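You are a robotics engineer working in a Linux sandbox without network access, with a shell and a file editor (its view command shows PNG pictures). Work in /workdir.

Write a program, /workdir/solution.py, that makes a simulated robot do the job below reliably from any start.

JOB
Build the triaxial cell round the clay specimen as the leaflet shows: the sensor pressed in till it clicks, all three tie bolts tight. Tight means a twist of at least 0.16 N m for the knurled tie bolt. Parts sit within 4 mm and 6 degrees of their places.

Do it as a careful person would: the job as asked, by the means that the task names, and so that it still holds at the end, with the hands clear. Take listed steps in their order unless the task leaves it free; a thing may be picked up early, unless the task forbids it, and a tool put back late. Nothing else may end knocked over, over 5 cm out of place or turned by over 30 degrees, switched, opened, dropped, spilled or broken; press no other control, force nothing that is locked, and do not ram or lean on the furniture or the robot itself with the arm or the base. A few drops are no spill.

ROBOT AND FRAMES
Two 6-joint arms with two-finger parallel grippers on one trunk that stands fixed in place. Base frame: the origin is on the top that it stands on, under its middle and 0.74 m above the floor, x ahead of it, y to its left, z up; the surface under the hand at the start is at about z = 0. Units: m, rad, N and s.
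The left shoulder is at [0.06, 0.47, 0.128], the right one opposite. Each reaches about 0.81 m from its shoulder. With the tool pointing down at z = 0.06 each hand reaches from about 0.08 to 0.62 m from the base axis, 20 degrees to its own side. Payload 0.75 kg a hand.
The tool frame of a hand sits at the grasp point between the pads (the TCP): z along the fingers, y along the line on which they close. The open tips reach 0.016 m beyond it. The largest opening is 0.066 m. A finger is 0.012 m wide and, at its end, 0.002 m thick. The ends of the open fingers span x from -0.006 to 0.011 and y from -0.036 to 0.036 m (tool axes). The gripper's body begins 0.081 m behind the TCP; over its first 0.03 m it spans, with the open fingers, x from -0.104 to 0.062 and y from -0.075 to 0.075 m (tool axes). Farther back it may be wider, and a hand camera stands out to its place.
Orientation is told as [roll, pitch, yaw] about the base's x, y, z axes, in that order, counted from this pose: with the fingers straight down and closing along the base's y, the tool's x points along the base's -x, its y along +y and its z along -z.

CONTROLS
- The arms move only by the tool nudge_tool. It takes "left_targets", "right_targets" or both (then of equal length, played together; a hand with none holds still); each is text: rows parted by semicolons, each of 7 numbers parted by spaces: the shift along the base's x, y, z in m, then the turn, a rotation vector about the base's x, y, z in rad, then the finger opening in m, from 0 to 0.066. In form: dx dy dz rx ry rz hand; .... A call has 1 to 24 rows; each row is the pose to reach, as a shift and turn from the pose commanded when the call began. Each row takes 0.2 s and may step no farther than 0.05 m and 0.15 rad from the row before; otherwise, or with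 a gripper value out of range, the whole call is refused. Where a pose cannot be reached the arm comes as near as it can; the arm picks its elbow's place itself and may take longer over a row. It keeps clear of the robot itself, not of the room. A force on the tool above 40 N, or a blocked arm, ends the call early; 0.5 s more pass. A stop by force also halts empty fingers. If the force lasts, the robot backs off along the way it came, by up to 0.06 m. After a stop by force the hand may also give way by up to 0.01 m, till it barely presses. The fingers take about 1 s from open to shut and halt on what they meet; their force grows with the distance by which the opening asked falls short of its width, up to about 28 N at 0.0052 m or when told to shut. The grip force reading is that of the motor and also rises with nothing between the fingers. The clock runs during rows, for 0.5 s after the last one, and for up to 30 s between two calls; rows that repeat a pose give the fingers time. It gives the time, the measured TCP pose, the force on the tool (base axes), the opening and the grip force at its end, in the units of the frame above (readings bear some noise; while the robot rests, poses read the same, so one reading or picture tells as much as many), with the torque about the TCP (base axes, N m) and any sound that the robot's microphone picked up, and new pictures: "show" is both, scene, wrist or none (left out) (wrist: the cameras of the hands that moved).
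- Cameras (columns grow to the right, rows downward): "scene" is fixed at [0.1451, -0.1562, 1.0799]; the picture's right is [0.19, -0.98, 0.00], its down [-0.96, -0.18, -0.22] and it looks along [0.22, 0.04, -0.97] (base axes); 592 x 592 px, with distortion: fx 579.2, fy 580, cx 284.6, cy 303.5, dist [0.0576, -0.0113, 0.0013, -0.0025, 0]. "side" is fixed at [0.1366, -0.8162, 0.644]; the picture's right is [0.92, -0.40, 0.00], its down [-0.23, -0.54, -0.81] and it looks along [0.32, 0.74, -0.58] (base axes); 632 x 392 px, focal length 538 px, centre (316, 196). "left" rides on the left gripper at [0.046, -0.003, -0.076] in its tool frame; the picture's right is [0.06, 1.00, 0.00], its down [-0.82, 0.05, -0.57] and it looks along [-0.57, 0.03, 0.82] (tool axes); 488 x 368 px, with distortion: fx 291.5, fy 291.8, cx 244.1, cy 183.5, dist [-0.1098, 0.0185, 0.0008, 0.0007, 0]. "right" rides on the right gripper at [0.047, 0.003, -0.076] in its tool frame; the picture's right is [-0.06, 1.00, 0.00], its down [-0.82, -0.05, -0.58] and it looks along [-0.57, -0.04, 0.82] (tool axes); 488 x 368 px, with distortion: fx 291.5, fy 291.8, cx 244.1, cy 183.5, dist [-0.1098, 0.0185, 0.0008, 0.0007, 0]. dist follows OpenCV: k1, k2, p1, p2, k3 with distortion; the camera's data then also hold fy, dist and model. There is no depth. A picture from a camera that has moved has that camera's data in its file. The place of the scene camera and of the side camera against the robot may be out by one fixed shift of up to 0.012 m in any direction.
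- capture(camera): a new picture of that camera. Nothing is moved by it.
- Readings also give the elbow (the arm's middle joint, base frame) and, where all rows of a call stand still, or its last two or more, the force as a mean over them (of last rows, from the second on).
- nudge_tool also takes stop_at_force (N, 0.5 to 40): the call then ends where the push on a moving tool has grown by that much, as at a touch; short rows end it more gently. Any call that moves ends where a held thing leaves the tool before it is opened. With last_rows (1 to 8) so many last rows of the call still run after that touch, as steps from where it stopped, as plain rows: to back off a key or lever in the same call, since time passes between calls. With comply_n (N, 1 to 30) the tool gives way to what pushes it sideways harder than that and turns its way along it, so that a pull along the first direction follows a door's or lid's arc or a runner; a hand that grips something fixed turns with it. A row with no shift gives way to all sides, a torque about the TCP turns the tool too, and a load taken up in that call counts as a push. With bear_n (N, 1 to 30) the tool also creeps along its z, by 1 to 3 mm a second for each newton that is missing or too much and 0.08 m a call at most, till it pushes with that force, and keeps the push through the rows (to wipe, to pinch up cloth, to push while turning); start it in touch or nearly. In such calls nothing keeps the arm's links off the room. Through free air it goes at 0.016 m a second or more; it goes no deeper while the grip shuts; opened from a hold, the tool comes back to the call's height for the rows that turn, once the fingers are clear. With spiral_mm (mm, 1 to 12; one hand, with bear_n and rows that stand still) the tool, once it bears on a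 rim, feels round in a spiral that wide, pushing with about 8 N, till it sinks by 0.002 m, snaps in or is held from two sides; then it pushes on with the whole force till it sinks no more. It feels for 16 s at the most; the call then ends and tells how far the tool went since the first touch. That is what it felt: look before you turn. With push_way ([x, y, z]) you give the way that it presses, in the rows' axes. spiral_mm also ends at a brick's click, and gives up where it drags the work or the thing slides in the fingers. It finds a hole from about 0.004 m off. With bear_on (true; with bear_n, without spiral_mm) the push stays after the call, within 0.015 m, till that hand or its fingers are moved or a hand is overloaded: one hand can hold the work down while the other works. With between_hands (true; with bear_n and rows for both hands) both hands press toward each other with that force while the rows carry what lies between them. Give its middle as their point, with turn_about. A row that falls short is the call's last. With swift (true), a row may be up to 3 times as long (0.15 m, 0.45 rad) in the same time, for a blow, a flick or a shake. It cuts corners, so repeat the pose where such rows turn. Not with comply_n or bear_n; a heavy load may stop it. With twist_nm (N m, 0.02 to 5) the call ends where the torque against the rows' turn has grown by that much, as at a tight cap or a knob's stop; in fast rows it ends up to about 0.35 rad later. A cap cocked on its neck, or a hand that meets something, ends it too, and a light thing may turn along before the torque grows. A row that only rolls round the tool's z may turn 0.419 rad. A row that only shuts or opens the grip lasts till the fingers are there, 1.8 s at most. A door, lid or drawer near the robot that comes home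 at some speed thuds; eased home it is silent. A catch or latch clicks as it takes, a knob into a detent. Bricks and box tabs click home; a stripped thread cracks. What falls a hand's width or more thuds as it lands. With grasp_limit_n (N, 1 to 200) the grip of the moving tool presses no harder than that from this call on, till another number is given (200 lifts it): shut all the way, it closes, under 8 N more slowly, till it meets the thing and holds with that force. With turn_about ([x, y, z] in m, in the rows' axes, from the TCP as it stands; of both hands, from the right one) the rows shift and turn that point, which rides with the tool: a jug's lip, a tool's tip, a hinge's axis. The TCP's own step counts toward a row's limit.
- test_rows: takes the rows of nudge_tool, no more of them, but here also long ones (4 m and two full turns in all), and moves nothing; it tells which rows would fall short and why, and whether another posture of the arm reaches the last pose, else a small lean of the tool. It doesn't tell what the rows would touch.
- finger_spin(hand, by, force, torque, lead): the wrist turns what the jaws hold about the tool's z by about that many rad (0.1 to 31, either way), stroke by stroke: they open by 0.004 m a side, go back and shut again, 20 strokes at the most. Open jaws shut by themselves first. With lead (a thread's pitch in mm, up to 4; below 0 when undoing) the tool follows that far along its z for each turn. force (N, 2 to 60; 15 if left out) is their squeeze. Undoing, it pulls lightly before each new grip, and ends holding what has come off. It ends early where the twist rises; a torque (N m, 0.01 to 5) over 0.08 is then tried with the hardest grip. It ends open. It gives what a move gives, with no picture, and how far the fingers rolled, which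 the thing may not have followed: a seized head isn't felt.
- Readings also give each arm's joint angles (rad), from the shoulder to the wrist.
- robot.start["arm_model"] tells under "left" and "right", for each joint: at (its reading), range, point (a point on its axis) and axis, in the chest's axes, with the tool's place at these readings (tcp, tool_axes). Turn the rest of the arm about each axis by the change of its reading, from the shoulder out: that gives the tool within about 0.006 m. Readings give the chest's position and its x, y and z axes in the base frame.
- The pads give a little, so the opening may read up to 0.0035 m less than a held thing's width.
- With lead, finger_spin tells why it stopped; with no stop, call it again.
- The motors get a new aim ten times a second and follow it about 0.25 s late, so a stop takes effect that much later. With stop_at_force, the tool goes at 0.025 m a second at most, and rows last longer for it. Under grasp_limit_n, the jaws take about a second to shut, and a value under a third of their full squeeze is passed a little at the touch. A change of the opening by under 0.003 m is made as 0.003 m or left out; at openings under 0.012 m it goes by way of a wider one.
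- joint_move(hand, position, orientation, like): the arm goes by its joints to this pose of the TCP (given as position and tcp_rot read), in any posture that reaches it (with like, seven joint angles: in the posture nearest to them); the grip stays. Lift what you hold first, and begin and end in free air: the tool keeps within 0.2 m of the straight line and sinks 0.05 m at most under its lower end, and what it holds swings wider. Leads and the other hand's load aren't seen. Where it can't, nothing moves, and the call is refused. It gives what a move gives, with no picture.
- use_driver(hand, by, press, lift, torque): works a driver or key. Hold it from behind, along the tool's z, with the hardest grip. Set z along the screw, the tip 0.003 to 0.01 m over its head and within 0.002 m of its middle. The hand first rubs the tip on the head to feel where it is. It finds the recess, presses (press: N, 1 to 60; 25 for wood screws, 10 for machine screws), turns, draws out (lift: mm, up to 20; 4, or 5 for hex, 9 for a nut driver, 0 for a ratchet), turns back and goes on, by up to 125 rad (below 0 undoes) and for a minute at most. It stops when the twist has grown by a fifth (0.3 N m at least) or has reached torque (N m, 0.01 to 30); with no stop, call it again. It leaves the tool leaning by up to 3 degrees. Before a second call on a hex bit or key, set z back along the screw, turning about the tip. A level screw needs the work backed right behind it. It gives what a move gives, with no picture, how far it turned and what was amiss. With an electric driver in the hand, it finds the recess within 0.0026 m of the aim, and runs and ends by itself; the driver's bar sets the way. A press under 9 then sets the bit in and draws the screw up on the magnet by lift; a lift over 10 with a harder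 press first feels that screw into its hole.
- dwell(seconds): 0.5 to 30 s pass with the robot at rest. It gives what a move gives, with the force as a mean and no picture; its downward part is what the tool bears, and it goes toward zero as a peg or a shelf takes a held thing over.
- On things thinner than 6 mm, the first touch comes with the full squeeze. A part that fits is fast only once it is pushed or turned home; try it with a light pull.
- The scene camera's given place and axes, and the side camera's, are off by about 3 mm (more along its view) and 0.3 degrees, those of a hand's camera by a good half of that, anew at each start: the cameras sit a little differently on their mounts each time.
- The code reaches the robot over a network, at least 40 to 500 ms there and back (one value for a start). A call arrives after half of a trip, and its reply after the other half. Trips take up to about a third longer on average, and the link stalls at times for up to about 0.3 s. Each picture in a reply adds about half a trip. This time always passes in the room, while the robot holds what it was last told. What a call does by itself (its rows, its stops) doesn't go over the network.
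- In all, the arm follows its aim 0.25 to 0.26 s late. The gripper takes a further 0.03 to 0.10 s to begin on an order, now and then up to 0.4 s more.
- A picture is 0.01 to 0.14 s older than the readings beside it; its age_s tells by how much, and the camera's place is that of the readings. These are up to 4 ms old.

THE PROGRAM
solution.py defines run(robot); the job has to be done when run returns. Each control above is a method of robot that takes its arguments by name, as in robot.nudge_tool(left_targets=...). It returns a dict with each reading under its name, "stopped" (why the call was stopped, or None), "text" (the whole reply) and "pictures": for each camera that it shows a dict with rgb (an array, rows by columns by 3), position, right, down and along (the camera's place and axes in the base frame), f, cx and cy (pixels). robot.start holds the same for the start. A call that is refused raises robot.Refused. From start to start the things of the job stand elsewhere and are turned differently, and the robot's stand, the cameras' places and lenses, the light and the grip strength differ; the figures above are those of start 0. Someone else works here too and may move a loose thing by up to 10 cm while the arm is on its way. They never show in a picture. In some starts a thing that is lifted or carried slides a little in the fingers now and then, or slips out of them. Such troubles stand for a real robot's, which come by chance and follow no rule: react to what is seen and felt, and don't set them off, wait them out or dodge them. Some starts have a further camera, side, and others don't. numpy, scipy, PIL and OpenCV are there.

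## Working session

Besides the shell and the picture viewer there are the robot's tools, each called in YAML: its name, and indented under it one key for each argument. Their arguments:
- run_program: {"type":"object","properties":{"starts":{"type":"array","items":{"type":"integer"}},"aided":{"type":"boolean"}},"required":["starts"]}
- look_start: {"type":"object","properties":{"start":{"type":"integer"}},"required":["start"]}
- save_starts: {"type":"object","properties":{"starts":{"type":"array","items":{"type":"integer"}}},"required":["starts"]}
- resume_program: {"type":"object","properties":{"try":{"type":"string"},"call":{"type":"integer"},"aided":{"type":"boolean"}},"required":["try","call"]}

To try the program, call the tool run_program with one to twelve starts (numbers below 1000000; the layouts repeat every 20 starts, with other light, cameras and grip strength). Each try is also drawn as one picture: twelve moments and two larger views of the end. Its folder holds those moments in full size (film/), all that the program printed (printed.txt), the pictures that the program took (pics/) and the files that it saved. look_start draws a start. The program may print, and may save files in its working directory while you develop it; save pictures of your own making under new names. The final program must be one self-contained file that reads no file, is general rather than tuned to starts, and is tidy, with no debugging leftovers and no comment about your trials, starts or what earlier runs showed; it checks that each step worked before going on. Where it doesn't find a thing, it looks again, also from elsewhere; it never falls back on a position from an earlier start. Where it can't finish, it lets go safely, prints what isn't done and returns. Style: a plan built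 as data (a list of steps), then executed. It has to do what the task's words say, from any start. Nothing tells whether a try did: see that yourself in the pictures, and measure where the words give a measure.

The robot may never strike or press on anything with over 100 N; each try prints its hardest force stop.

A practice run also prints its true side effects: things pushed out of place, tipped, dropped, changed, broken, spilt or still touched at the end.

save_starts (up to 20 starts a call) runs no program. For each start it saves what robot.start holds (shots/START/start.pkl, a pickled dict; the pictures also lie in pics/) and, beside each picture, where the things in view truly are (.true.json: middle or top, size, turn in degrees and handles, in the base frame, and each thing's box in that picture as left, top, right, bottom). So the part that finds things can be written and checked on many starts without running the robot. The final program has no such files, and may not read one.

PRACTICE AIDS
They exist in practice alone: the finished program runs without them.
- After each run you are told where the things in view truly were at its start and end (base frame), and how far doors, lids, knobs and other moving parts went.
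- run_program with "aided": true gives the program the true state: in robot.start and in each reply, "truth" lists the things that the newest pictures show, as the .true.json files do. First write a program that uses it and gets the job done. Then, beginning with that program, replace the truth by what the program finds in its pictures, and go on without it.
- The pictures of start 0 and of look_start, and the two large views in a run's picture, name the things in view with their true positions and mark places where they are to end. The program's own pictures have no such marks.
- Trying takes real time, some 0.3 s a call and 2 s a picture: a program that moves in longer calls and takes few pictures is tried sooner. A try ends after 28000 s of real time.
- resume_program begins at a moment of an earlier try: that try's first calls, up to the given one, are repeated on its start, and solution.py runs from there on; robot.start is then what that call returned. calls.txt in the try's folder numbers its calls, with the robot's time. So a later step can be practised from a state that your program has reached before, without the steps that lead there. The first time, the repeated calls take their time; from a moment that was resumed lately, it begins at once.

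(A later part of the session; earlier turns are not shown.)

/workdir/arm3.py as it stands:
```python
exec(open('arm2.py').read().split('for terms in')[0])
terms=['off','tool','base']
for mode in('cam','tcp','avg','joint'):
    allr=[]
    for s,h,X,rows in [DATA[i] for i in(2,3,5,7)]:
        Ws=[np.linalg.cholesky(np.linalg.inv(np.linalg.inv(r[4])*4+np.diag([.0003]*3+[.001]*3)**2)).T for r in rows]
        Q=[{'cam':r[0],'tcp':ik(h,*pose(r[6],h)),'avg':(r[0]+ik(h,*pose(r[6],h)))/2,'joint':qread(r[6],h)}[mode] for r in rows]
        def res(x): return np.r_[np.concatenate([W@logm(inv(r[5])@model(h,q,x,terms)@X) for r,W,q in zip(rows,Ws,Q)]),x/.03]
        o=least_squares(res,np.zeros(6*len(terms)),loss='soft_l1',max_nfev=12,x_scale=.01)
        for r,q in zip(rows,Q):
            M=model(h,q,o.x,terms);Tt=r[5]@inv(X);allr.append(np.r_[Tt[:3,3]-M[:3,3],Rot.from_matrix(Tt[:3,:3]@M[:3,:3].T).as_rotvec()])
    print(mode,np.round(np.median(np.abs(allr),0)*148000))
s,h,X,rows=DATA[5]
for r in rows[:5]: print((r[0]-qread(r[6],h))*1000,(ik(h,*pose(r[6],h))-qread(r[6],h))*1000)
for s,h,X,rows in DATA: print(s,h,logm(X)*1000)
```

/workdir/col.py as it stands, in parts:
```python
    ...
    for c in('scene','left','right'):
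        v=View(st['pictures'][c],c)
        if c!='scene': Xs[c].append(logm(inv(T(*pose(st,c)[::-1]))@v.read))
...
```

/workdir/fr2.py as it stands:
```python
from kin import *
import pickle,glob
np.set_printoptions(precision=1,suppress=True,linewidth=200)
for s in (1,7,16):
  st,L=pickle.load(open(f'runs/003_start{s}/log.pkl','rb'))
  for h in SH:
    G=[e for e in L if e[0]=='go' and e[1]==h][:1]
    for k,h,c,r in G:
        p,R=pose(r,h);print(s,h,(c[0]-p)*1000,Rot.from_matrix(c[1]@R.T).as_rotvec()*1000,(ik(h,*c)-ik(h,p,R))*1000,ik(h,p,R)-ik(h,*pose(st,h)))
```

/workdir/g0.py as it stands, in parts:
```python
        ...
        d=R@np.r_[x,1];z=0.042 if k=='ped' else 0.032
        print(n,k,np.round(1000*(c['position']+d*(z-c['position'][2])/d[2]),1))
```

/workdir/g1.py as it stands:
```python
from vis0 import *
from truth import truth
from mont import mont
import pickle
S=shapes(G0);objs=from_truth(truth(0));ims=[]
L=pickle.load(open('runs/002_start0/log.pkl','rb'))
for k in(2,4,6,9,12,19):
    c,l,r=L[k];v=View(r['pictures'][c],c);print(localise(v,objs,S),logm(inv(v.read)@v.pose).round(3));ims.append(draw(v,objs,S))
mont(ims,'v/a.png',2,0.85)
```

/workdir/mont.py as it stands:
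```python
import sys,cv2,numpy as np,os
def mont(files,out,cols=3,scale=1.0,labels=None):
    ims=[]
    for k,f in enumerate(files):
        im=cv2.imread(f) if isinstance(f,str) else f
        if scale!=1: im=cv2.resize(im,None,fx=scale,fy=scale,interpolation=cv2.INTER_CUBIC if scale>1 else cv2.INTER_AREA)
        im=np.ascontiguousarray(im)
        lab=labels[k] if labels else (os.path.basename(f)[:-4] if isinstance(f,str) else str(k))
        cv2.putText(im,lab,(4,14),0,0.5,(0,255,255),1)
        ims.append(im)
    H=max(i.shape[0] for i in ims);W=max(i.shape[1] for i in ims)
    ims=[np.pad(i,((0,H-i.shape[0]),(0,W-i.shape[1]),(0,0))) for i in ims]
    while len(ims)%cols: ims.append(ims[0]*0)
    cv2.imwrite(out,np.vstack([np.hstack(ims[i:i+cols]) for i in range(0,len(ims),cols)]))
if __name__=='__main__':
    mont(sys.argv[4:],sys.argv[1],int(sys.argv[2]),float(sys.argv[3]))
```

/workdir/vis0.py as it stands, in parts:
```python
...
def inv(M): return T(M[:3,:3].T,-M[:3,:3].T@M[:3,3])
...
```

View /workdir/v/a.png

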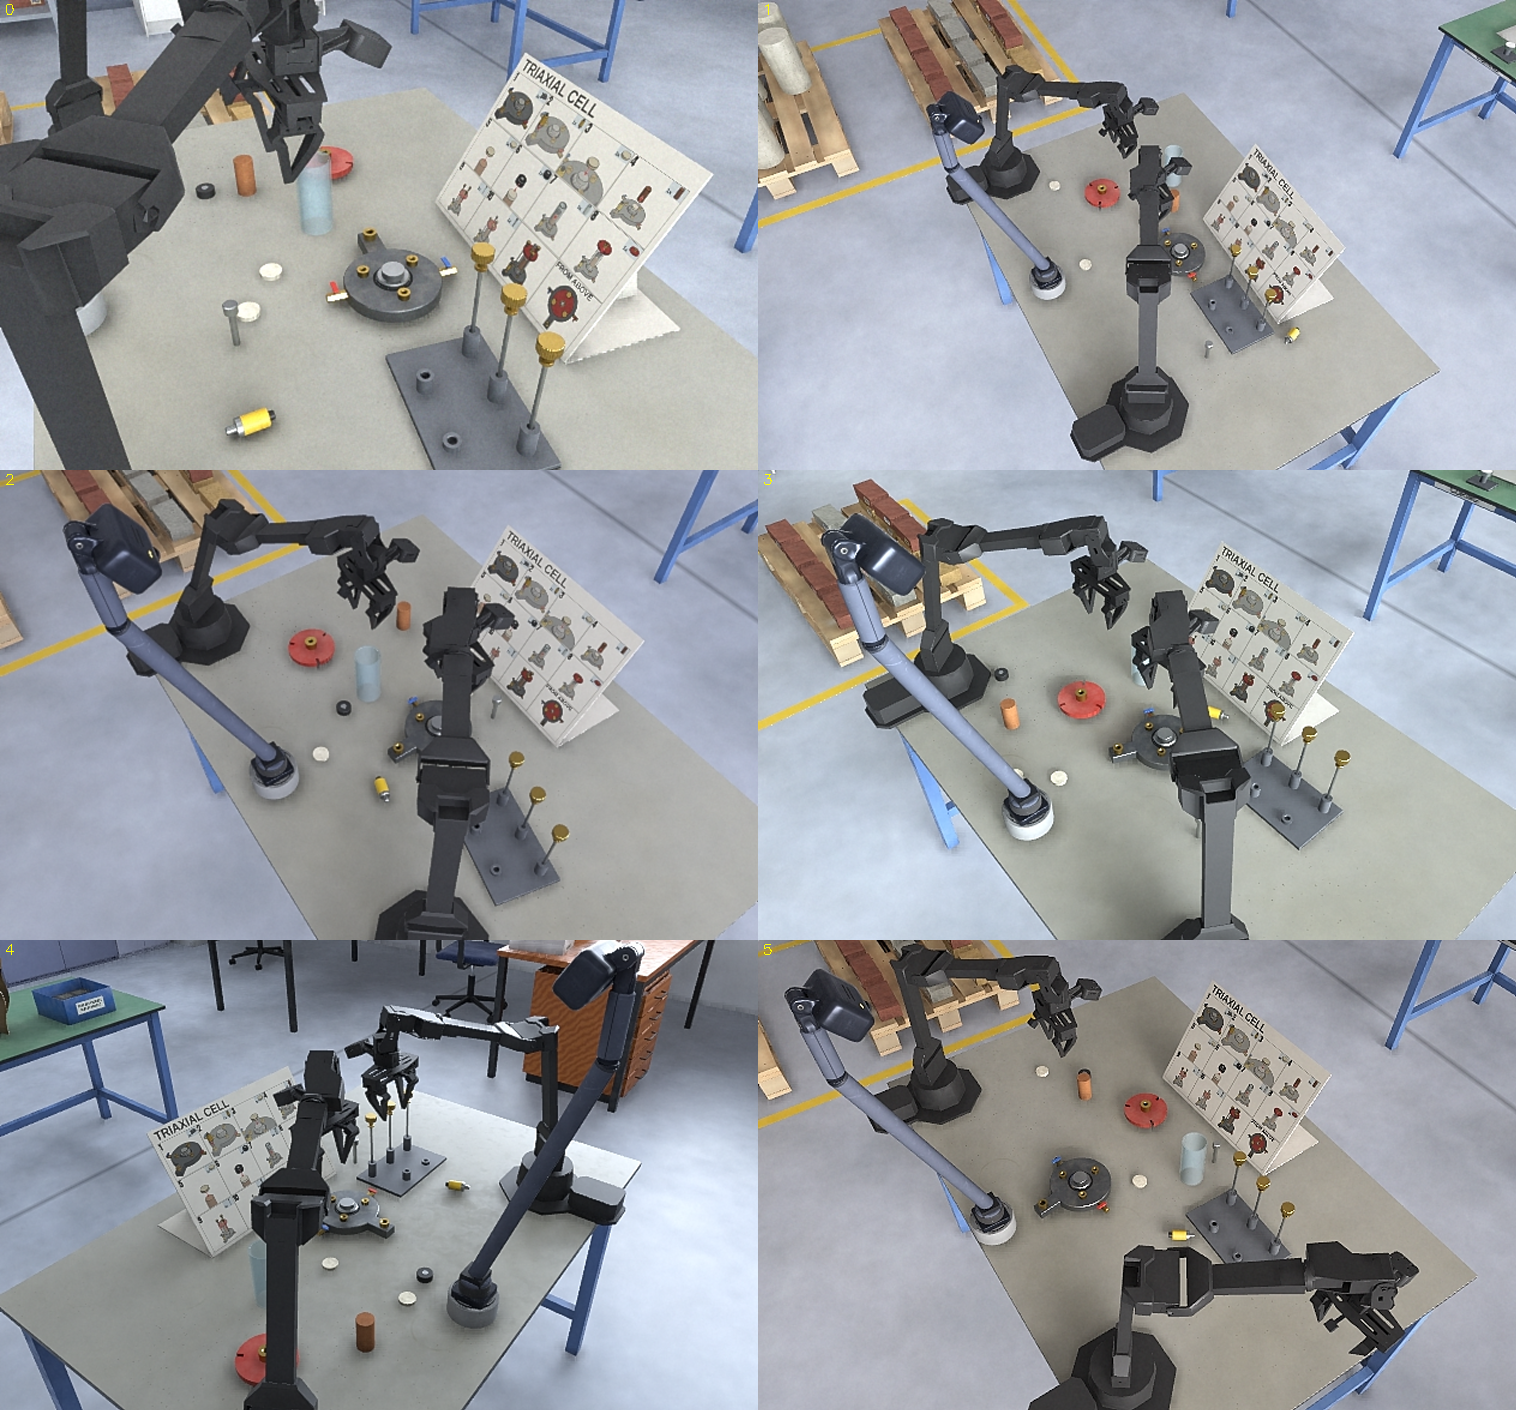

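```bash
mkdir -p /workdir/src /workdir/old; cd /workdir; mv arm1.py arm2.py arm3.py fr1.py fr2.py g0.py g1.py kin0.py reach.py col.py old/
cat > src/a_geometry.py <<'E'
"""Builds the triaxial cell round the clay specimen, in the order of the leaflet.

One Kalman filter holds the pose of every part and the errors of the arms and cameras. It is fed
by fitting the outlines of the parts to the edges in the pictures. Each part is looked at before
it is taken, in the hand, over its seat and after it is let go; the free hand lends its camera.
"""
import itertools
from collections import namedtuple
from functools import cached_property

import cv2
import numpy as np
from numpy.linalg import inv, norm
from scipy.sparse.csgraph import dijkstra
from scipy.spatial.distance import cdist
from scipy.spatial.transform import Rotation

MM = 0.001
X, Y, Z = np.eye(3)


class Trouble(Exception):
    """A step did not go as planned."""


# ---------------------------------------------------------------- frames

def skew(v):
    return np.array([[0, -v[2], v[1]], [v[2], 0, -v[0]], [-v[1], v[0], 0]])


def turn(axis, angle):
    """The rotation about an axis, for one angle or many."""
    angle = np.asarray(angle)[..., None, None]
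    return np.eye(3) + np.sin(angle) * skew(axis) + (1 - np.cos(angle)) * (skew(axis) @ skew(axis))


def rigid(rotation=np.eye(3), position=np.zeros(3)):
    frame = np.zeros(np.broadcast_shapes(np.shape(rotation)[:-2], np.shape(position)[:-1]) + (4, 4))
    frame[..., :3, :3], frame[..., :3, 3], frame[..., 3, 3] = rotation, position, 1
    return frame


def shift(offset):
    return rigid(position=offset)


def carry(frame, points):
    return points @ frame[..., :3, :3].swapaxes(-1, -2) + frame[..., None, :3, 3]


def exp6(step):
    return rigid(Rotation.from_rotvec(step[3:]).as_matrix(), step[:3])


def log6(frame):
    return np.r_[frame[:3, 3], Rotation.from_matrix(frame[:3, :3]).as_rotvec()]


def adjoint(frame):
    """Takes a small motion in the frame's own axes to one about the outer origin."""
    rotation = frame[:3, :3]
    return np.block([[rotation, skew(frame[:3, 3]) @ rotation], [np.zeros((3, 3)), rotation]])


def spread(millimetres, milliradians):
    """The six standard deviations of a pose."""
    return np.r_[np.broadcast_to(millimetres, 3), np.broadcast_to(milliradians, 3)] / 1000


def wrap(angle, period=2 * np.pi):
    return (angle + period / 2) % period - period / 2


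def bearing(vector):
    return np.arctan2(vector[..., 1], vector[..., 0])


def level(angle):
    """The level unit vector with this bearing."""
    return np.stack([np.cos(angle), np.sin(angle), np.zeros_like(angle)], -1)


def lean(frame):
    return np.arccos(np.clip(frame[2, 2], -1, 1))


# ---------------------------------------------------------------- the arms' build

HANDS = ('left', 'right')
OTHER = {'left': 'right', 'right': 'left'}
SHOULDER = {'left': np.array([0.06, 0.47, 0.128]), 'right': np.array([0.06, -0.47, 0.128])}
JOINT_SIGNS = {'left': np.array([-1, 1, 1, -1, 1, -1]), 'right': np.ones(6)}
UPPER_ARM, FOREARM, HAND_LENGTH = np.array([0.05955, 0, 0.3]), 0.3, 0.1997
STRETCHED = np.arctan2(UPPER_ARM[0], UPPER_ARM[2])
JOINT_LOW = np.array([-3.05, -1.815, STRETCHED + 0.2, -3.05, 0.15, -3.05])
JOINT_HIGH = np.array([3.05, 1.22, 3.1, 3.05, 2.199, 3.05])
FINGERS_DOWN = np.diag([-1.0, 1.0, -1.0])
WIDE_OPEN = 0.066


def forward(angles):
    """The tool frame from the shoulder, and the motion that each joint gives it."""
    rotation, point, motions = np.eye(3), np.zeros(3), []
    links = (0 * Z, UPPER_ARM, FOREARM * Z, 0 * Z, 0 * Z, HAND_LENGTH * Z)
    for axis, angle, link in zip((Z, Y, Y, Z, Y, Z), angles, links):
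        rotation = rotation @ turn(axis, angle)
        motions.append(np.r_[skew(point) @ rotation @ axis, rotation @ axis])
        point = point + rotation @ link
    return rigid(rotation, point), np.transpose(motions)


def inverse(tools):
    """The joint angles for tool frames given from the shoulder; too far ones come out stretched."""
    wrist = tools[..., :3, 3] - HAND_LENGTH * tools[..., :3, 2]
    upper = norm(UPPER_ARM)
    bend = np.arccos(np.clip(((wrist ** 2).sum(-1) - upper ** 2 - FOREARM ** 2) / (2 * upper * FOREARM), -1, 1))
    waist, elbow = bearing(wrist), bend + STRETCHED
    shoulder = (np.arctan2(norm(wrist[..., :2], axis=-1), wrist[..., 2]) - STRETCHED
                - np.arctan2(FOREARM * np.sin(bend), upper + FOREARM * np.cos(bend)))
    rest = (turn(Z, waist) @ turn(Y, shoulder + elbow)).swapaxes(-1, -2) @ tools[..., :3, :3]
    return np.stack([waist, shoulder, elbow, bearing(rest[..., 2]), np.arccos(np.clip(rest[..., 2, 2], -1, 1)),
                     np.arctan2(rest[..., 2, 1], -rest[..., 2, 0])], -1)


def attitude(heading, tilt, roll=0.0):
    """The tool's axes when its camera faces the heading and its fingers are tilted that way."""
    return turn(Z, heading) @ turn(Y, -np.asarray(tilt)) @ turn(X, roll) @ FINGERS_DOWN


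def to_polar(hand, tool):
    """Bearing, radius and height about the shoulder, then heading from that bearing, tilt and roll."""
    offset = tool[:3, 3] - SHOULDER[hand]
    heading, pitch, roll = Rotation.from_matrix(tool[:3, :3] @ FINGERS_DOWN).as_euler('ZYX')
    return np.array([bearing(offset), norm(offset[:2]), tool[2, 3], wrap(heading - bearing(offset)), -pitch, roll])


def from_polar(hand, polar):
    angle, radius, height, heading, tilt, roll = np.moveaxis(np.asarray(polar, float), -1, 0)
    position = SHOULDER[hand] * (X + Y) + radius[..., None] * level(angle) + height[..., None] * Z
    return rigid(attitude(angle + heading, tilt, roll), position)


def read_tool(reply, hand):
    rotation = Rotation.from_euler('xyz', reply[f'{hand}_tcp_rot']).as_matrix() @ FINGERS_DOWN
    return rigid(rotation, reply[f'{hand}_position'])


def read_camera(picture):
    axes = np.transpose([picture['right'], picture['down'], picture['along']])
    return rigid(Rotation.from_matrix(axes).as_matrix(), picture['position'])


def read_angles(reply, hand, tools):
    """Joint angles finer than the joint readings, from those and from readings of the tool frame."""
    angles = np.array(reply[f'{hand}_joint angles'])[[0, 1, 3, 4, 5, 6]] * JOINT_SIGNS[hand]
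    tool, motions = forward(angles)
    noise = spread(0.25, 0.8)
    rows = [np.eye(6) / 0.0007] + [adjoint(inv(tool)) @ motions / noise[:, None]] * len(tools)
    misses = [np.zeros(6)] + [log6(inv(shift(SHOULDER[hand]) @ tool) @ read) / noise for read in tools]
    return angles + np.linalg.lstsq(np.vstack(rows), np.concatenate(misses), rcond=None)[0]
E
cat > src/d_world.py <<'E'


# ---------------------------------------------------------------- the filter

SLACK = spread(0.6, 2.0)


class World:
    """What is known of the parts and of the robot's errors: named blocks of six numbers, filtered."""

    def __init__(self, start):
        self.value, self.block, self.cov = {}, {}, np.zeros((0, 0))
        self.shape, self.holder = {}, {}
        self.angles, self.opening, self.lens_as_read = {}, {}, {}
        for hand in HANDS:
            tool = read_tool(start, hand)
            self.lens_as_read[hand] = inv(tool) @ read_camera(start['pictures'][hand])
            self.angles[hand] = read_angles(start, hand, [tool])
            self.opening[hand] = start[f'{hand}_opening']
            self.put((hand, 'mount'), shift(SHOULDER[hand]), spread(6, 6))
            self.put((hand, 'joints'), np.zeros(6), np.array([12, 10, 10, 40, 30, 45]) / 1000)
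            self.put((hand, 'slack'), np.eye(4), SLACK)
            self.put((hand, 'lens'), self.lens_as_read[hand], spread(1.5, 4))
        self.put('scene', read_camera(start['pictures']['scene']), spread(7, 5))

    def put(self, name, value, sigma):
        """Starts a block afresh."""
        if name not in self.block:
            self.block[name] = slice(len(self.cov), len(self.cov) + 6)
            self.cov = np.pad(self.cov, (0, 6))
        self.value[name] = value
        self.cov[self.block[name]] = self.cov[:, self.block[name]] = 0
        self.loosen(name, sigma)

    def loosen(self, name, sigma):
        self.cov[self.block[name], self.block[name]] += np.diag(sigma ** 2)

    def add(self, name, shape, pose, sigma):
        self.shape[name], self.holder[name] = shape, None
        self.put(name, pose, sigma)

    def forget(self, name):
        self.shape.pop(name, None)
        self.holder.pop(name, None)

    def note_angles(self, hand, angles):
        """Takes in a reading; the farther the arm has gone, the more of its slack is new."""
        kept = np.exp(-norm(angles - self.angles[hand]) / 0.4) * 0.93
        name = hand, 'slack'
        self.value[name] = exp6(kept * log6(self.value[name]))
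        self.cov[self.block[name]] *= kept
        self.cov[:, self.block[name]] *= kept
        self.loosen(name, SLACK * np.sqrt(1 - kept ** 2))
        self.angles[hand] = angles

    def chain(self, name, parent=None):
        """The frame of a block on top of its parent, and its motion for each number of the state."""
        frame, slope = parent or (np.eye(4), np.zeros((6, len(self.cov))))
        frame, slope = frame @ self.value[name], slope.copy()
        slope[:, self.block[name]] += adjoint(frame)
        return frame, slope

    def chain_tool(self, hand):
        mount, slope = self.chain((hand, 'mount'))
        tool, motions = forward(self.angles[hand] + self.value[hand, 'joints'])
        slope[:, self.block[hand, 'joints']] = adjoint(mount) @ motions
        return self.chain((hand, 'slack'), (mount @ tool, slope))

    def chain_camera(self, camera):
        return self.chain((camera, 'lens'), self.chain_tool(camera)) if camera in HANDS else self.chain(camera)

    def chain_part(self, name):
        return self.chain(name, self.holder[name] and self.chain_tool(self.holder[name]))

    def tool(self, hand):
        return self.chain_tool(hand)[0]

    def camera(self, camera):
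        return self.chain_camera(camera)[0]

    def pose(self, name):
        return self.chain_part(name)[0]

    def held(self, hand):
        return next((name for name, holder in self.holder.items() if holder == hand), None)

    def angles_for(self, hand, tools):
        """The joint readings at which the tool truly has these frames."""
        nominal = inv(self.value[hand, 'mount']) @ tools @ inv(self.value[hand, 'slack'])
        return inverse(nominal) - self.value[hand, 'joints']

    def seen_from(self, camera, name):
        """A part's frame in a camera's, and its motion in its own axes for each number of the state."""
        (eye, eye_slope), (pose, slope) = self.chain_camera(camera), self.chain_part(name)
        return inv(eye) @ pose, adjoint(inv(pose)) @ (slope - eye_slope)

    def hand_over(self, name, hand):
        """From now on the part rides with this hand, or with none."""
        pose, slope = self.chain_part(name)
        parent, parent_slope = self.chain_tool(hand) if hand else (np.eye(4), 0)
        change = np.eye(len(self.cov))
        change[self.block[name]] = adjoint(inv(pose)) @ (slope - parent_slope)
        self.cov = change @ self.cov @ change.T
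        self.value[name], self.holder[name] = inv(parent) @ pose, hand

    def update(self, miss_and_slope, weight):
        """An iterated Kalman update. The function gives what a measurement is off by, and its slope."""
        before, step = dict(self.value), np.zeros(len(self.cov))
        for _ in range(2):
            miss, slope = miss_and_slope()
            gain = self.cov @ slope.T @ inv(weight @ slope @ self.cov @ slope.T + np.eye(len(miss))) @ weight
            step = gain @ (miss + slope @ step)
            for name, value in before.items():
                part = step[self.block[name]]
                self.value[name] = value + part if value.ndim == 1 else value @ exp6(part)
        self.cov -= gain @ slope @ self.cov
        self.cov = (self.cov + self.cov.T) / 2
E
cat > src/g_arms.py <<'E'


# ---------------------------------------------------------------- driving the arms

FRICTION_BAND = np.array([3.0, 15.0, 8.0, 4.0, 5.5, 4.0]) / 1000
ROW_SHIFT, ROW_TURN, ROWS_PER_CALL = 0.048, 0.145, 24


def gap(first, second):
    """How far apart two frames lie, and by how much they are turned."""
    step = log6(inv(first) @ second)
    return norm(step[:3]), norm(step[3:])


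def eased(count):
    """Shares of a way, one for each row, that start and end gently."""
    share = np.arange(1, count + 1) / count
    return share - 0.7 * np.sin(2 * np.pi * share) / (2 * np.pi)


class Arms:
    """Moves the arms to true poses, making up for the joints' friction, sag and reading errors."""

    def __init__(self, robot, world):
        self.robot, self.world, self.reply = robot, world, robot.start
        self.command = {hand: read_tool(robot.start, hand) for hand in HANDS}
        self.jaws = dict.fromkeys(HANDS, WIDE_OPEN)
        self.sag = {hand: np.zeros(6) for hand in HANDS}
        self.band = {hand: FRICTION_BAND.copy() for hand in HANDS}

    def take_in(self, reply):
        self.reply = reply
        for hand in HANDS:
            self.world.note_angles(hand, read_angles(reply, hand, [read_tool(reply, hand)]))
            self.world.opening[hand] = reply[f'{hand}_opening']
        return reply

    def picture(self, camera):
        picture = self.robot.capture(camera=camera)['pictures'][camera]
        if camera in HANDS:
            tools = [read_tool(self.reply, camera), read_camera(picture) @ inv(self.world.lens_as_read[camera])]
            self.world.note_angles(camera, read_angles(self.reply, camera, tools))
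        return picture

    def anchor(self, hand):
        """Commands the pose that the arm has, in free air, so that the command is known from here on."""
        self.command[hand] = read_tool(self.reply, hand)
        self.take_in(self.robot.joint_move(
            hand=hand, position=list(self.reply[f'{hand}_position']), orientation=list(self.reply[f'{hand}_tcp_rot']),
            like=list(self.reply[f'{hand}_joint angles'])))

    def send(self, hand, frames, **options):
        """Plays commanded frames as rows; says why they were cut short, if they were."""
        for first in range(0, len(frames), ROWS_PER_CALL):
            chunk, origin = frames[first:first + ROWS_PER_CALL], self.command[hand]
            rows = [np.r_[frame[:3, 3] - origin[:3, 3], log6(frame @ inv(origin))[3:], self.jaws[hand]] for frame in chunk]
            text = ';'.join(' '.join(f'{number:.6f}' for number in row) for row in rows)
            reply = self.take_in(self.robot.nudge_tool(**{f'{hand}_targets': text}, **options))
            if reply['stopped'] or 'out of reach' in reply['text']:
                self.command[hand] = shift(SHOULDER[hand]) @ forward(self.world.angles[hand])[0]
                return reply['stopped'] or 'out of reach'
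            self.command[hand] = chunk[-1]
        return None

    def play(self, hand, aims, **options):
        """Plays commanded joint angles, with rows put in where a step would be too long."""
        frames = [self.command[hand]]
        for aim in aims:
            last, frame = frames[-1], shift(SHOULDER[hand]) @ forward(aim)[0]
            count = int(np.max(np.divide(gap(last, frame), (ROW_SHIFT, ROW_TURN)))) + 1
            frames += [last @ exp6(log6(inv(last) @ frame) * (k + 1) / count) for k in range(count)]
        return self.send(hand, frames[1:], **options)

    def follow(self, hand, tools, free=True, **options):
        """Takes the tool through true frames, one for each row. In free air it learns from what is left over."""
        path = np.vstack([self.world.angles[hand], self.world.angles_for(hand, np.array(tools))])
        way = np.clip(np.diff(path, axis=0) / 0.0005, -1, 1)
        sag, band = self.sag[hand], self.band[hand]
        aims = [path[0] + way[0] * band] if len(path) > 2 else []
        aims += list(path[1:] + way * band) + [path[-1] + way[-1] * band] * 2 + [path[-1]]
        stopped = self.play(hand, np.array(aims) + sag, **options)
        if free and not stopped:
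            left_over = np.clip(path[-1] - self.world.angles[hand], -0.012, 0.012) * np.abs(way[-1])
            sag += 0.45 * left_over
            band[:] = np.clip(band + 0.25 * left_over * way[-1], 0.5 * FRICTION_BAND, 1.6 * FRICTION_BAND)
        return stopped

    def line(self, hand, goal, step=0.012, **options):
        """Goes to a frame in a straight line, by about that much in each row."""
        start = self.world.tool(hand)
        way = log6(inv(start) @ goal)
        count = int(max(norm(way[:3]) / step, norm(way[3:]) / 0.07)) + 1
        return self.follow(hand, [start @ exp6(way * share) for share in eased(count)], **options)

    def settle(self, hand, goal, point=np.zeros(3), within=0.5 * MM, tries=4):
        """Corrects the arm in free air till a point that rides with the tool is where the goal puts it."""
        for _ in range(tries):
            off = inv(goal) @ self.world.tool(hand)
            if norm(carry(off, point)[0] - point) < within and norm(off[:3, 3]) < 2 * within:
                return
            self.line(hand, goal, step=0.006)

    def grip(self, hand, opening, **options):
        self.jaws[hand] = opening
        return self.send(hand, [self.command[hand]] * 2, **options)
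E
cat > build.py <<'E'
"""build.py [dev-tail.py]: joins src/* into solution.py"""
import sys,glob
src=''.join(open(f).read() for f in sorted(glob.glob('/workdir/src/[a-z]_*.py')))
open('/workdir/core.py','w').write(src)
for f in sys.argv[1:]: src+='\n\n'+open(f).read()
open('/workdir/solution.py','w').write(src)
compile(src,'solution.py','exec')
E
cat > t_hand.py <<'E'
import pickle
def run(robot):
    np.set_printoptions(precision=1,suppress=True,linewidth=200)
    w=World(robot.start);a=Arms(robot,w);L=[]
    for h in HANDS:
        a.anchor(h);print(a.reply['text'][-200:])
    def go(h,goal,step=0.03,n=1):
        for i in range(n):
            q0=w.angles[h].copy();t=a.reply['time_s'];s=a.line(h,goal,step);e=log6(inv(goal)@w.tool(h))
            print(h,s,'%.1fs'%(a.reply['time_s']-t),(w.tool(h)[:3,3]-goal[:3,3])*1000,'dq',(w.angles[h]-w.angles_for(h,goal))*1000,'sag',a.sag[h]*1000,'band',a.band[h]*1000)
    def cap(c): p=a.picture(c);L.append((c,p,dict(w.angles),dict(w.opening)))
    go('left',from_polar('left',[-.3,.3,.3,0,0,0]))
    go('right',from_polar('right',[-.5,.3,.25,0,0,0]))
    for o in (.066,.05,.035,.02,.0):
        a.grip('right',o);cap('right')
    a.grip('right',.066)
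    # right hand shown to the left camera
    go('left',rigid(attitude(-np.pi/2,np.radians(50)),[.25,.17,.33]))
    for o,hd in((.066,0),(.066,np.pi/2),(.03,np.pi/2),(.03,0)):
        a.grip('right',o);go('right',rigid(attitude(hd,0),[.25,-.03,.25]));cap('left');cap('side')
    a.grip('right',.066)
    go('left',from_polar('left',[0,.3,.3,0,0,0]))
    rng=np.random.default_rng(0)
    for r,tl in((.3,0),(.45,0),(.53,.2),(.62,.6)):
        g=from_polar('right',[-.3,r,.2,rng.normal()*.3,tl,0]);go('right',g,n=3)
        g=shift(-.06*Z)@g;go('right',g,.012,n=3)
        for k in range(2): g=shift(rng.normal(size=3)*.0015)@g;go('right',g,n=2)
        a.take_in(robot.dwell(seconds=5));print('dwell',(w.tool('right')[:3,3]-g[:3,3])*1000)
    pickle.dump(L,open('log.pkl','wb'))
E
python3 build.py t_hand.py
```

```text
(no output)
```

run_program:
  starts: [4]

```text
start 4: the program ran to its end; ended at 152 s after 83 calls; force stops 0; side effects: none; picture: runs/006_start4/film.png
truly, at the start (base frame, m): triaxial cell base middle [0.333, -0.1, 0.021], turned -90.0 degrees; porous stone middle [0.485, -0.045, 0.004], turned 171.0 degrees; clay specimen middle [0.487, 0.211, 0.035], turned -140.0 degrees; porous stone middle [0.111, -0.004, 0.004], turned 155.0 degrees; loading cap middle [0.219, 0.071, 0.008], turned 123.0 degrees; clear tube middle [0.294, 0.083, 0.066], turned 171.0 degrees; head plate middle [0.251, 0.27, 0.018], turned -73.0 degrees; loading ram middle [0.489, -0.138, 0.038], turned -169.0 degrees; pressure sensor middle [0.171, -0.155, 0.012], turned 163.0 degrees; knurled tie bolt middle [0.361, -0.317, 0.095], turned -103.0 degrees; knurled tie bolt middle [0.343, -0.395, 0.095], turned -103.0 degrees; knurled tie bolt middle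 [0.324, -0.473, 0.095], turned -103.0 degrees; bolt rack middle [0.302, -0.386, 0.024], turned -103.0 degrees; leaflet middle [0.654, -0.075, 0.133], turned -92.0 degrees
truly, at the end (base frame, m): triaxial cell base middle [0.333, -0.1, 0.021], turned -90.0 degrees; porous stone middle [0.485, -0.045, 0.004], turned 171.0 degrees; clay specimen middle [0.487, 0.211, 0.035], turned -140.0 degrees; porous stone middle [0.111, -0.004, 0.004], turned 155.0 degrees; loading cap middle [0.219, 0.071, 0.008], turned 123.0 degrees; clear tube middle [0.294, 0.083, 0.066], turned 171.0 degrees; head plate middle [0.251, 0.27, 0.018], turned -73.0 degrees; loading ram middle [0.489, -0.138, 0.038], turned -169.0 degrees; pressure sensor middle [0.171, -0.155, 0.012], turned 163.0 degrees; knurled tie bolt middle [0.361, -0.317, 0.095], turned -103.0 degrees; knurled tie bolt middle [0.343, -0.395, 0.095], turned -103.0 degrees; knurled tie bolt middle [0.324, -0.473, 0.095], turned -103.0 degrees
.2 -3.2 10.9 -0.3 -7.   0.9] sag [  1.  -22.5 -12.2  -1.1   1.9  -1.1] band [ 3.  19.5  4.   2.4  2.8  2.3]
right None 1.4s [-0.6  1.3  1.1] dq [ 1.4 -3.3  1.4  1.7  3.2 -3.1] sag [  0.3 -21.1 -12.8  -1.5   0.4   0.3] band [ 3.4 20.3  4.3  2.3  2.8  2. ]
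right None 1.4s [ 0.1 -1.3 -0.1] dq [-2.1  0.6 -0.5 -0.8 -1.9 -2.5] sag [  1.3 -21.3 -12.6  -1.1   1.3   1.4] band [ 2.8 20.2  4.2  2.1  2.8  2.6]
right None 1.4s [ 0.7  0.2 -0.6] dq [ 0.   3.1 -3.2  2.   0.6 -0.8] sag [  1.3 -22.7 -11.2  -2.    1.    1.8] band [ 2.8 21.   5.   2.   2.9  2.8]
right None 1.4s [ 1.2 -0.6 -0.7] dq [ 0.   3.2 -2.4 -1.3 -3.8 -0.4] sag [  1.3 -24.2 -10.1  -1.4   2.7   2. ] band [ 2.8 21.8  5.6  2.   2.8  3. ]
right None 1.4s [ 0.   0.3 -0.3] dq [-0.1 -1.2  3.   1.4 -3.3 -0.5] sag [  1.3 -23.6 -11.5  -2.1   4.2   2.2] band [ 2.8 21.5  4.9  2.   3.6  3.1]
right None 1.4s [-1.   0.1 -0.3] dq [ 0.3  0.2  0.  -1.3  4.9 -0.9] sag [  1.3 -23.7 -11.5  -1.5   2.    2.6] band [ 2.8 21.4  4.9  2.   2.8  3.3]
dwell [-0.7  0.2  0.4]
right None 4.0s [-0.2  0.8 -2.4] dq [ 1.3  4.9 -3.6 -2.1  7.3  1.7] sag [  0.7 -25.9  -9.8  -0.5  -1.3   1.8] band [ 3.2 20.2  4.   2.5  2.8  3.7]
right None 1.3s [ 0.5  0.6 -0.6] dq [ 1.1  4.4 -6.9 -0.6  6.  -0.9] sag [  0.2 -27.9  -6.8  -0.3  -4.    2.2] band [ 3.4 21.3  5.7  2.7  4.2  3.5]
right None 1.4s [ 0.8  0.  -1.3] dq [ 0.6  2.7 -0.  -0.  -3.4  2.4] sag [ -0.1 -29.1  -6.7  -0.3  -2.5   1.2] band [ 3.6 22.   5.7  2.7  3.4  2.9]
right None 2.4s [0.3 0.5 0.6] dq [ 0.6  1.5 -5.1 -0.3  5.5  1.2] sag [ -0.1 -29.8  -4.4  -0.2  -4.9   0.6] band [ 3.6 21.6  7.   2.7  4.8  3.2]
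right None 1.4s [ 0.9 -0.6  1.7] dq [ 0.7  0.9 -6.6 -4.5  1.1  5.5] sag [ -0.4 -30.2  -1.5   0.9  -5.4  -1.9] band [ 3.8 21.8  8.7  3.   5.1  4.6]
right None 1.4s [ 0.4 -0.1 -0.6] dq [ 0.8  0.9  0.6 -2.  -3.1 -1.6] sag [ -0.8 -30.6  -1.7   1.8  -4.   -1.1] band [ 4.  22.   8.5  3.5  4.3  4.2]
right None 1.4s [ 0.  -0.4 -1.6] dq [ 0.1 -0.7  7.3 -0.2 -9.4  2.5] sag [ -0.8 -30.3  -5.    1.9   0.2  -2.3] band [ 4.  21.9  6.7  3.6  6.6  3.6]
right None 1.4s [-0.4  0.1 -0.8] dq [ 0.4 -0.4  2.5 -1.7 -0.5 -2.6] sag [ -0.9 -30.2  -6.1   2.1   0.4  -1.1] band [ 4.  22.   7.3  3.6  6.7  2.9]
right None 1.4s [-0.9 -0.4  0.7] dq [-0.7 -3.4  3.4 -1.6 -0.2 -1.4] sag [ -0.5 -28.6  -7.6   2.8   0.5  -0.5] band [ 3.8 22.8  8.2  4.   6.7  2.6]
right None 1.4s [ 0.4  1.9 -0.3] dq [ 3.1  0.4 -0.2 -0.5  1.5  2.1] sag [ -1.9 -28.8  -7.5   3.    0.2  -1.4] band [ 3.1 22.7  8.1  4.1  6.6  2. ]
dwell [0.4 1.6 0.2]
```

```bash
cd /workdir; cut -c1-190 runs/006_start4/printed.txt | head -32; python3 - <<'E'
import pickle,cv2
from mont import mont
L=pickle.load(open('runs/006_start4/log.pkl','rb'))
ims=[p['rgb'][...,::-1] for c,p,a,o in L if c!='side']
mont(ims,'v/a.png',3,1.0)
E
```

```text
angles: [0.878, 0.168, 0.0, 1.176, -0.002, 1.808, 0.876]
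right_elbow: [0.1287, -0.386, 0.4142]
chest position: [-0.0002, 0.0002, 0.1279]
chest axes: [[1.0, 0.0, 0.0], [0.0, 1.0, 0.0], [0.0, 0.0, 1.0]]
 angles: [0.878, 0.169, 0.0, 1.176, -0.002, 1.808, 0.876]
right_elbow: [0.13, -0.3859, 0.4139]
chest position: [-0.0002, 0.0002, 0.1279]
chest axes: [[1.0, 0.0, 0.0], [0.0, 1.0, 0.0], [0.0, 0.0, 1.0]]
left None 3.8s [ 0.6 -0.7 -6.3] dq [ 0.2 13.2  7.9 -3.   1.6 -3.2] sag [-0.1 -5.4 -3.6  1.1 -0.7  1.4] band [ 2.9 18.   6.   3.5  5.1  4.8]
right None 4.6s [ 1.2 -1.1 -6.8] dq [-2.7 16.6  6.2  2.  -3.8 -3.3] sag [ 1.2 -5.4 -2.8 -0.5  1.7  1.5] band [ 2.3 12.   9.6  3.8  4.6  3.2]
left None 6.4s [ 1.5 -1.7 -5.1] dq [-4.5 12.2  0.8  7.3 -2.2 -0.5] sag [  1.9 -10.8  -4.   -2.2   0.2   1.7] band [ 1.8 15.   5.8  5.4  4.5  4.9]
right None 6.6s [-0.6  0.4 -4.4] dq [ 2.4 10.2 -1.7 -2.4  6.4  5.2] sag [  0.2 -10.   -2.    0.1  -1.2  -0.9] band [1.7 9.4 9.1 3.6 3.  2. ]
right None 6.6s [-1.2  1.4 -6.5] dq [ 2.7 10.5  5.   1.9 -1.1  2.8] sag [ -0.1 -10.6  -2.4  -0.2  -1.2  -2.1] band [1.7 9.5 9.2 3.6 3.  2.7]
right None 1.4s [ 0.8  1.4 -6.7] dq [-0.6 10.6  5.6  0.4 -5.1 -2.5] sag [  0.2 -15.4  -4.9  -0.4   1.1  -1. ] band [ 1.6 12.1 10.6  3.7  4.2  2.1]
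right None 6.6s [ 1.   1.5 -4.3] dq [-0.8  9.  -0.2  0.  -3.3 -2.4] sag [  0.2 -16.2  -4.9  -0.4   1.6   0.1] band [ 1.6 12.2 10.6  3.7  4.3  2.7]
left None 7.0s [-0.9  0.2 -2. ] dq [ 1.9 -1.   8.  -1.7 -1.6 -0.2] sag [  1.1 -10.3  -7.5  -1.5   0.9   1.8] band [ 1.5 15.3  7.8  5.8  4.9  4.9]
right None 5.2s [-0.4  0.1  1. ] dq [-0.1 -4.5  1.2  0.  -1.2 -2.3] sag [  0.3 -14.1  -5.4  -0.4   2.1   1.1] band [ 1.6 13.4 10.9  3.7  4.   2.1]
right None 1.4s [-0.1 -0.6  1. ] dq [-0.6 -1.1 -2.2 -1.9  1.8  0.4] sag [  0.4 -13.6  -4.4  -0.4   1.3   1. ] band [ 1.6 13.6 10.3  3.7  3.5  2. ]
right None 1.4s [-0.4  1.  -1. ] dq [1.5 1.6 1.7 1.8 2.1 2.9] sag [ -0.3 -14.4  -5.2  -1.2   0.3  -0.1] band [ 1.5 13.2  9.9  3.2  4.1  2.5]
right None 2.4s [-0.9 -0.2 -0.2] dq [-0.3 -2.   2.8 -2.  -0.3  2.9] sag [ -0.3 -13.5  -6.5  -0.9   0.5  -0.7] band [ 1.5 13.7  9.2  3.2  4.   2.6]
right None 1.4s [-0.1  0.6  0.3] dq [-0.  -2.   1.   3.1 -0.2 -7.3] sag [ -0.3 -12.6  -6.9  -2.3   0.5   2.6] band [ 1.5 14.2  9.5  2.4  4.   2. ]
right None 1.4s [-0.2 -0.1  1.2] dq [-0.3 -0.4 -3.9 -0.2  6.7 -2.4] sag [ -0.3 -12.4  -5.2  -2.2  -0.7   3.6] band [ 1.5 14.3  8.5  2.3  3.7  2.6]
right None 1.4s [ 0.4 -1.4  0.7] dq [-2.9  1.3 -3.9 -1.9  1.6  0.1] sag [  1.  -13.   -3.4  -1.8  -1.4   3.6] band [ 2.2 14.7  9.5  2.4  4.1  2.6]
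right None 1.3s [-1.   0.9 -0.3] dq [ 1.8 -1.9  3.1  0.   1.4  4.1] sag [  0.2 -12.1  -4.8  -1.8  -2.1   3.2] band [ 1.8 14.2  8.7  2.4  4.5  2.6]
right None 1.4s [-0.4  0.   0. ] dq [ 1.  -0.  -0.1 -2.   1.9  4.1] sag [ -0.2 -12.1  -4.8  -1.8  -2.9   1.4] band [ 2.  14.2  8.7  2.4  4.   3.6]
right None 1.4s [-0.4  0.   0. ] dq [ 1.  -0.  -0.1 -2.   1.9  4.1] sag [ -0.7 -12.1  -4.7  -0.9  -3.8  -0.5] band [ 2.3 14.2  8.7  2.9  4.5  4.7]
dwell [-0.2 -0.   0.3]
right None 2.6s [-1.1 -1.9 -1.3] dq [-4.2  0.6  3.5 -1.5 -0.6 -3.5] sag [  0.2 -12.4  -6.3  -0.7  -3.5   1.1] band [ 2.  14.   9.5  2.9  4.6  3.8]
right None 1.4s [ 0.8 -0.5  0.9] dq [-1.5  0.3 -3.5  1.9 -1.1 -0.1] sag [  0.9 -12.5  -4.7  -1.6  -3.    1.1] band [ 2.4 14.1  8.7  2.5  4.9  3.8]
right None 1.4s [-0.1 -0.4  0.3] dq [-0.8  0.3 -1.4 -0.1  1.6  1.6] sag [  1.2 -12.6  -4.1  -1.5  -3.7   1. ] band [ 2.6 14.1  9.   2.4  4.5  3.8]
right None 2.6s [ 1.1 -1.  -3.2] dq [-0.6 10.2 -4.7 -1.7 -0.2 -5.2] sag [  1.3 -17.2  -2.   -1.5  -3.7   1.6] band [ 2.6 11.6 10.2  2.4  4.4  3.7]
right None 1.3s [ 0.7 -0.2 -3.4] dq [-0.1 10.  -3.8 -0.1  1.8 -3.9] sag [  1.3 -21.7  -0.3  -1.5  -3.9   3.3] band [ 2.6 14.1 11.1  2.4  4.4  4.7]
```

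View /workdir/v/a.png

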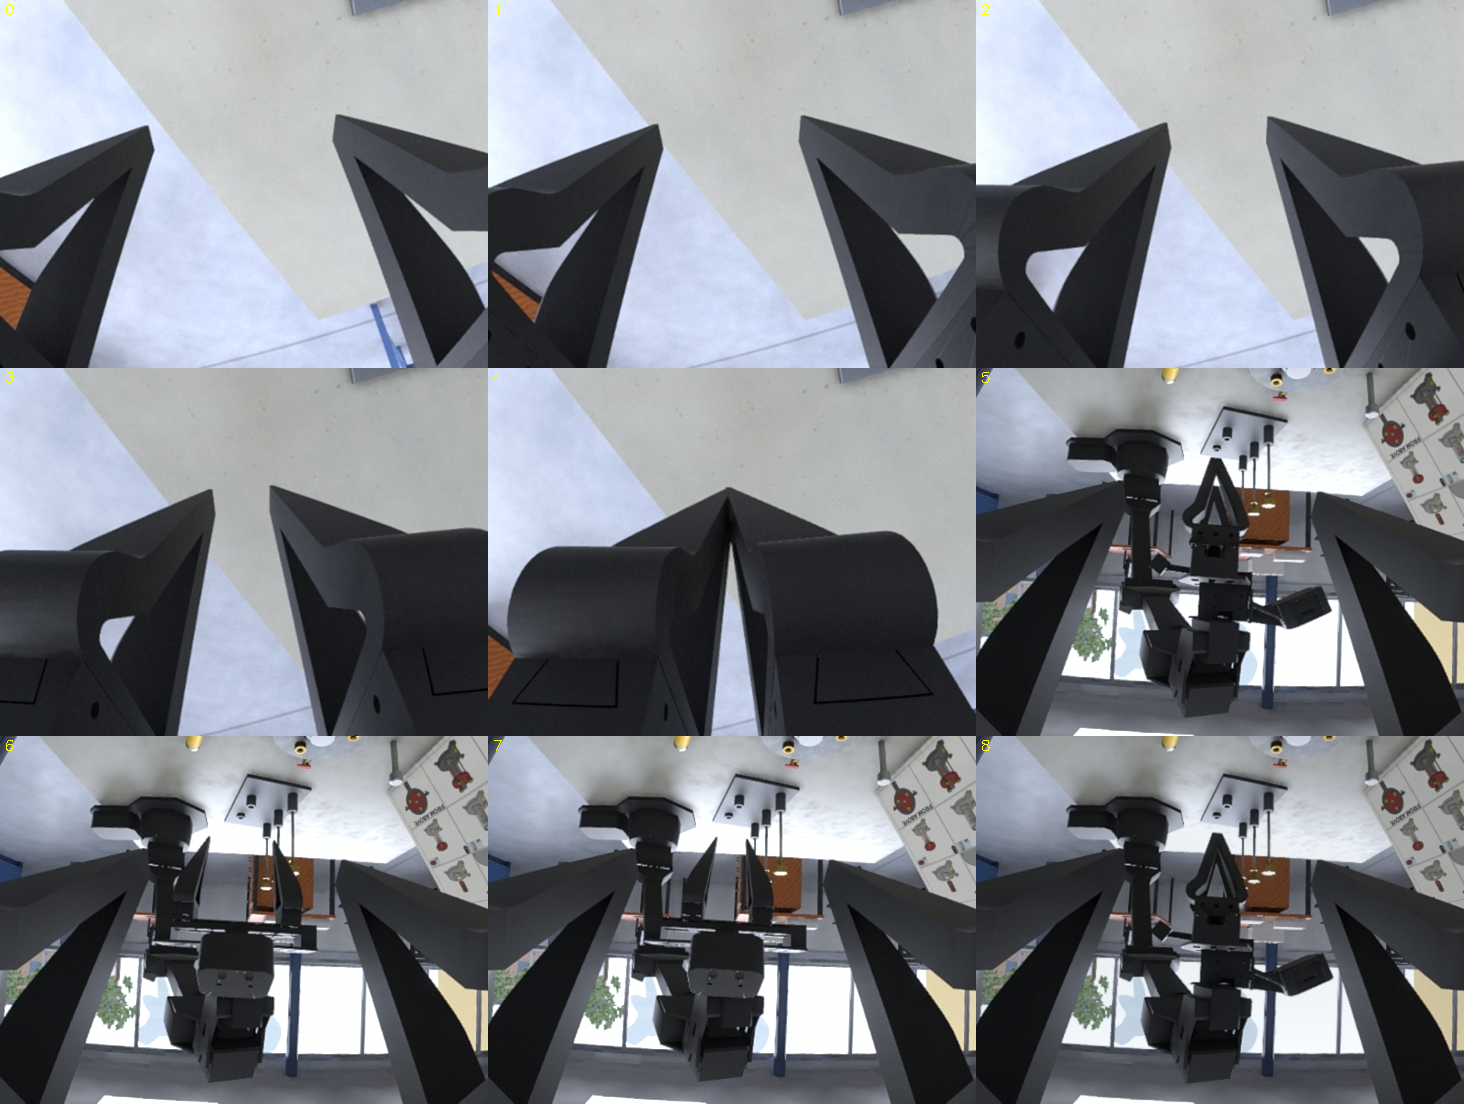

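```bash
cd /workdir; cat > t_fric.py <<'E'
import pickle
def run(robot):
    w=World(robot.start);a=Arms(robot,w);L=[]
    play=a.play
    def logged(h,aims,**k):
        q0=w.angles[h].copy();t=a.reply['time_s'];s=play(h,aims,**k);L.append((h,q0,np.array(aims),w.angles[h].copy(),a.reply['time_s']-t,s,{k:v for k,v in a.reply.items() if k.startswith(h)}));return s
    a.play=logged
    rng=np.random.default_rng(int(robot.start['left_position'][0]*1e4))
    for h in HANDS: a.anchor(h)
    for h,sg in(('left',1),('right',-1)):
        a.line(h,from_polar(h,[0,.3,.32,0,0,0]),.03)
        a.line(h,from_polar(h,[sg*.6,.3,.32,0,0,0]),.03)
        for i in range(12):
            while 1:
                g=from_polar(h,[sg*rng.uniform(.5,.8),rng.uniform(.25,.7),rng.uniform(.12,.3),rng.normal()*.6,rng.uniform(-.2,.8),0])
                q=w.angles_for(h,np.array([g,shift(-.05*Z)@g]))
                if (q>JOINT_LOW+.15).all() and (q<JOINT_HIGH-.1).all(): break
            p0,p1=to_polar(h,w.tool(h)),to_polar(h,g)
            n=int(max(abs(w.angles[h]-q[0]).max()/.07,4))
            a.follow(h,from_polar(h,p0+eased(n)[:,None]*(p1-p0)));a.line(h,g)
            g=shift(-.04*Z)@g;a.line(h,g);a.line(h,g)
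            g=shift(rng.normal(size=3)*.002)@g;a.line(h,g);a.line(h,g)
            g=shift(-.008*Z)@g;a.line(h,g,.003)
            if i%2: a.play(h,[L[-1][2][-1]]*20)
    pickle.dump(L,open('log.pkl','wb'))
E
python3 build.py t_fric.py
```

```text
(no output)
```

run_program:
  starts: [4,9]

```text
start 4: the program ran to its end; ended at 417 s after 192 calls; force stops 0; side effects: none; picture: runs/007_start4/film.png
truly, at the start (base frame, m): triaxial cell base middle [0.333, -0.1, 0.021], turned -90.0 degrees; porous stone middle [0.485, -0.045, 0.004], turned 171.0 degrees; clay specimen middle [0.487, 0.211, 0.035], turned -140.0 degrees; porous stone middle [0.111, -0.004, 0.004], turned 155.0 degrees; loading cap middle [0.219, 0.071, 0.008], turned 123.0 degrees; clear tube middle [0.294, 0.083, 0.066], turned 171.0 degrees; head plate middle [0.251, 0.27, 0.018], turned -73.0 degrees; loading ram middle [0.489, -0.138, 0.038], turned -169.0 degrees; pressure sensor middle [0.171, -0.155, 0.012], turned 163.0 degrees; knurled tie bolt middle [0.361, -0.317, 0.095], turned -103.0 degrees; knurled tie bolt middle [0.343, -0.395, 0.095], turned -103.0 degrees; knurled tie bolt middle [0.324, -0.473, 0.095], turned -103.0 degrees; bolt rack middle [0.302, -0.386, 0.024], turned -103.0 degrees; leaflet middle [0.654, -0.075, 0.133], turned -92.0 degrees
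truly, at the end (base frame, m): triaxial cell base middle [0.333, -0.1, 0.021], turned -90.0 degrees; porous stone middle [0.485, -0.045, 0.004], turned 171.0 degrees; clay specimen middle [0.487, 0.211, 0.035], turned -140.0 degrees; porous stone middle [0.111, -0.004, 0.004], turned 155.0 degrees; loading cap middle [0.219, 0.071, 0.008], turned 123.0 degrees; clear tube middle [0.294, 0.083, 0.066], turned 171.0 degrees; head plate middle [0.251, 0.27, 0.018], turned -73.0 degrees; loading ram middle [0.489, -0.138, 0.038], turned -169.0 degrees; pressure sensor middle [0.171, -0.155, 0.012], turned 163.0 degrees; knurled tie bolt middle [0.361, -0.317, 0.095], turned -103.0 degrees; knurled tie bolt middle [0.343, -0.395, 0.095], turned -103.0 degrees; knurled tie bolt middle [0.324, -0.473, 0.095], turned -103.0 degrees; bolt rack middle [0.302, -0.386, 0.024], turned -103.0 degrees

start 9: the program ran to its end; ended at 409 s after 189 calls; force stops 0; side effects: none; picture: runs/007_start9/film.png
truly, at the start (base frame, m): triaxial cell base middle [0.364, -0.094, 0.021], turned -91.0 degrees; porous stone middle [0.311, 0.065, 0.004], turned 17.0 degrees; clay specimen middle [0.116, 0.197, 0.035], turned -50.0 degrees; porous stone middle [0.118, 0.054, 0.004], turned -173.0 degrees; loading cap middle [0.126, -0.022, 0.008], turned -54.0 degrees; clear tube middle [0.347, 0.214, 0.066], turned 32.0 degrees; head plate middle [0.233, 0.336, 0.018], turned -178.0 degrees; loading ram middle [0.519, -0.29, 0.038], turned 34.0 degrees; pressure sensor middle [0.236, -0.344, 0.012], turned 110.0 degrees; knurled tie bolt middle [0.441, -0.26, 0.095], turned -90.0 degrees; knurled tie bolt middle [0.441, -0.34, 0.095], turned -90.0 degrees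; knurled tie bolt middle [0.441, -0.42, 0.095], turned -90.0 degrees; bolt rack middle [0.4, -0.34, 0.024], turned -90.0 degrees; leaflet middle [0.623, -0.012, 0.133], turned -91.0 degrees
truly, at the end (base frame, m): triaxial cell base middle [0.364, -0.094, 0.021], turned -91.0 degrees; porous stone middle [0.311, 0.065, 0.004], turned 17.0 degrees; clay specimen middle [0.116, 0.197, 0.035], turned -50.0 degrees; porous stone middle [0.118, 0.054, 0.004], turned -173.0 degrees; loading cap middle [0.126, -0.022, 0.008], turned -54.0 degrees; clear tube middle [0.347, 0.214, 0.066], turned 32.0 degrees; head plate middle [0.233, 0.336, 0.018], turned -178.0 degrees; loading ram middle [0.519, -0.29, 0.038], turned 34.0 degrees; pressure sensor middle [0.236, -0.344, 0.012], turned 110.0 degrees; knurled tie bolt middle [0.441, -0.26, 0.095], turned -90.0 degrees; knurled tie bolt middle [0.441, -0.34, 0.095], turned -90.0 degrees; knurled tie bolt middle [0.441, -0.42, 0.095], turned -90.0 degrees; bolt rack middle [0.4, -0.34, 0.024], turned -90.0 degrees
```

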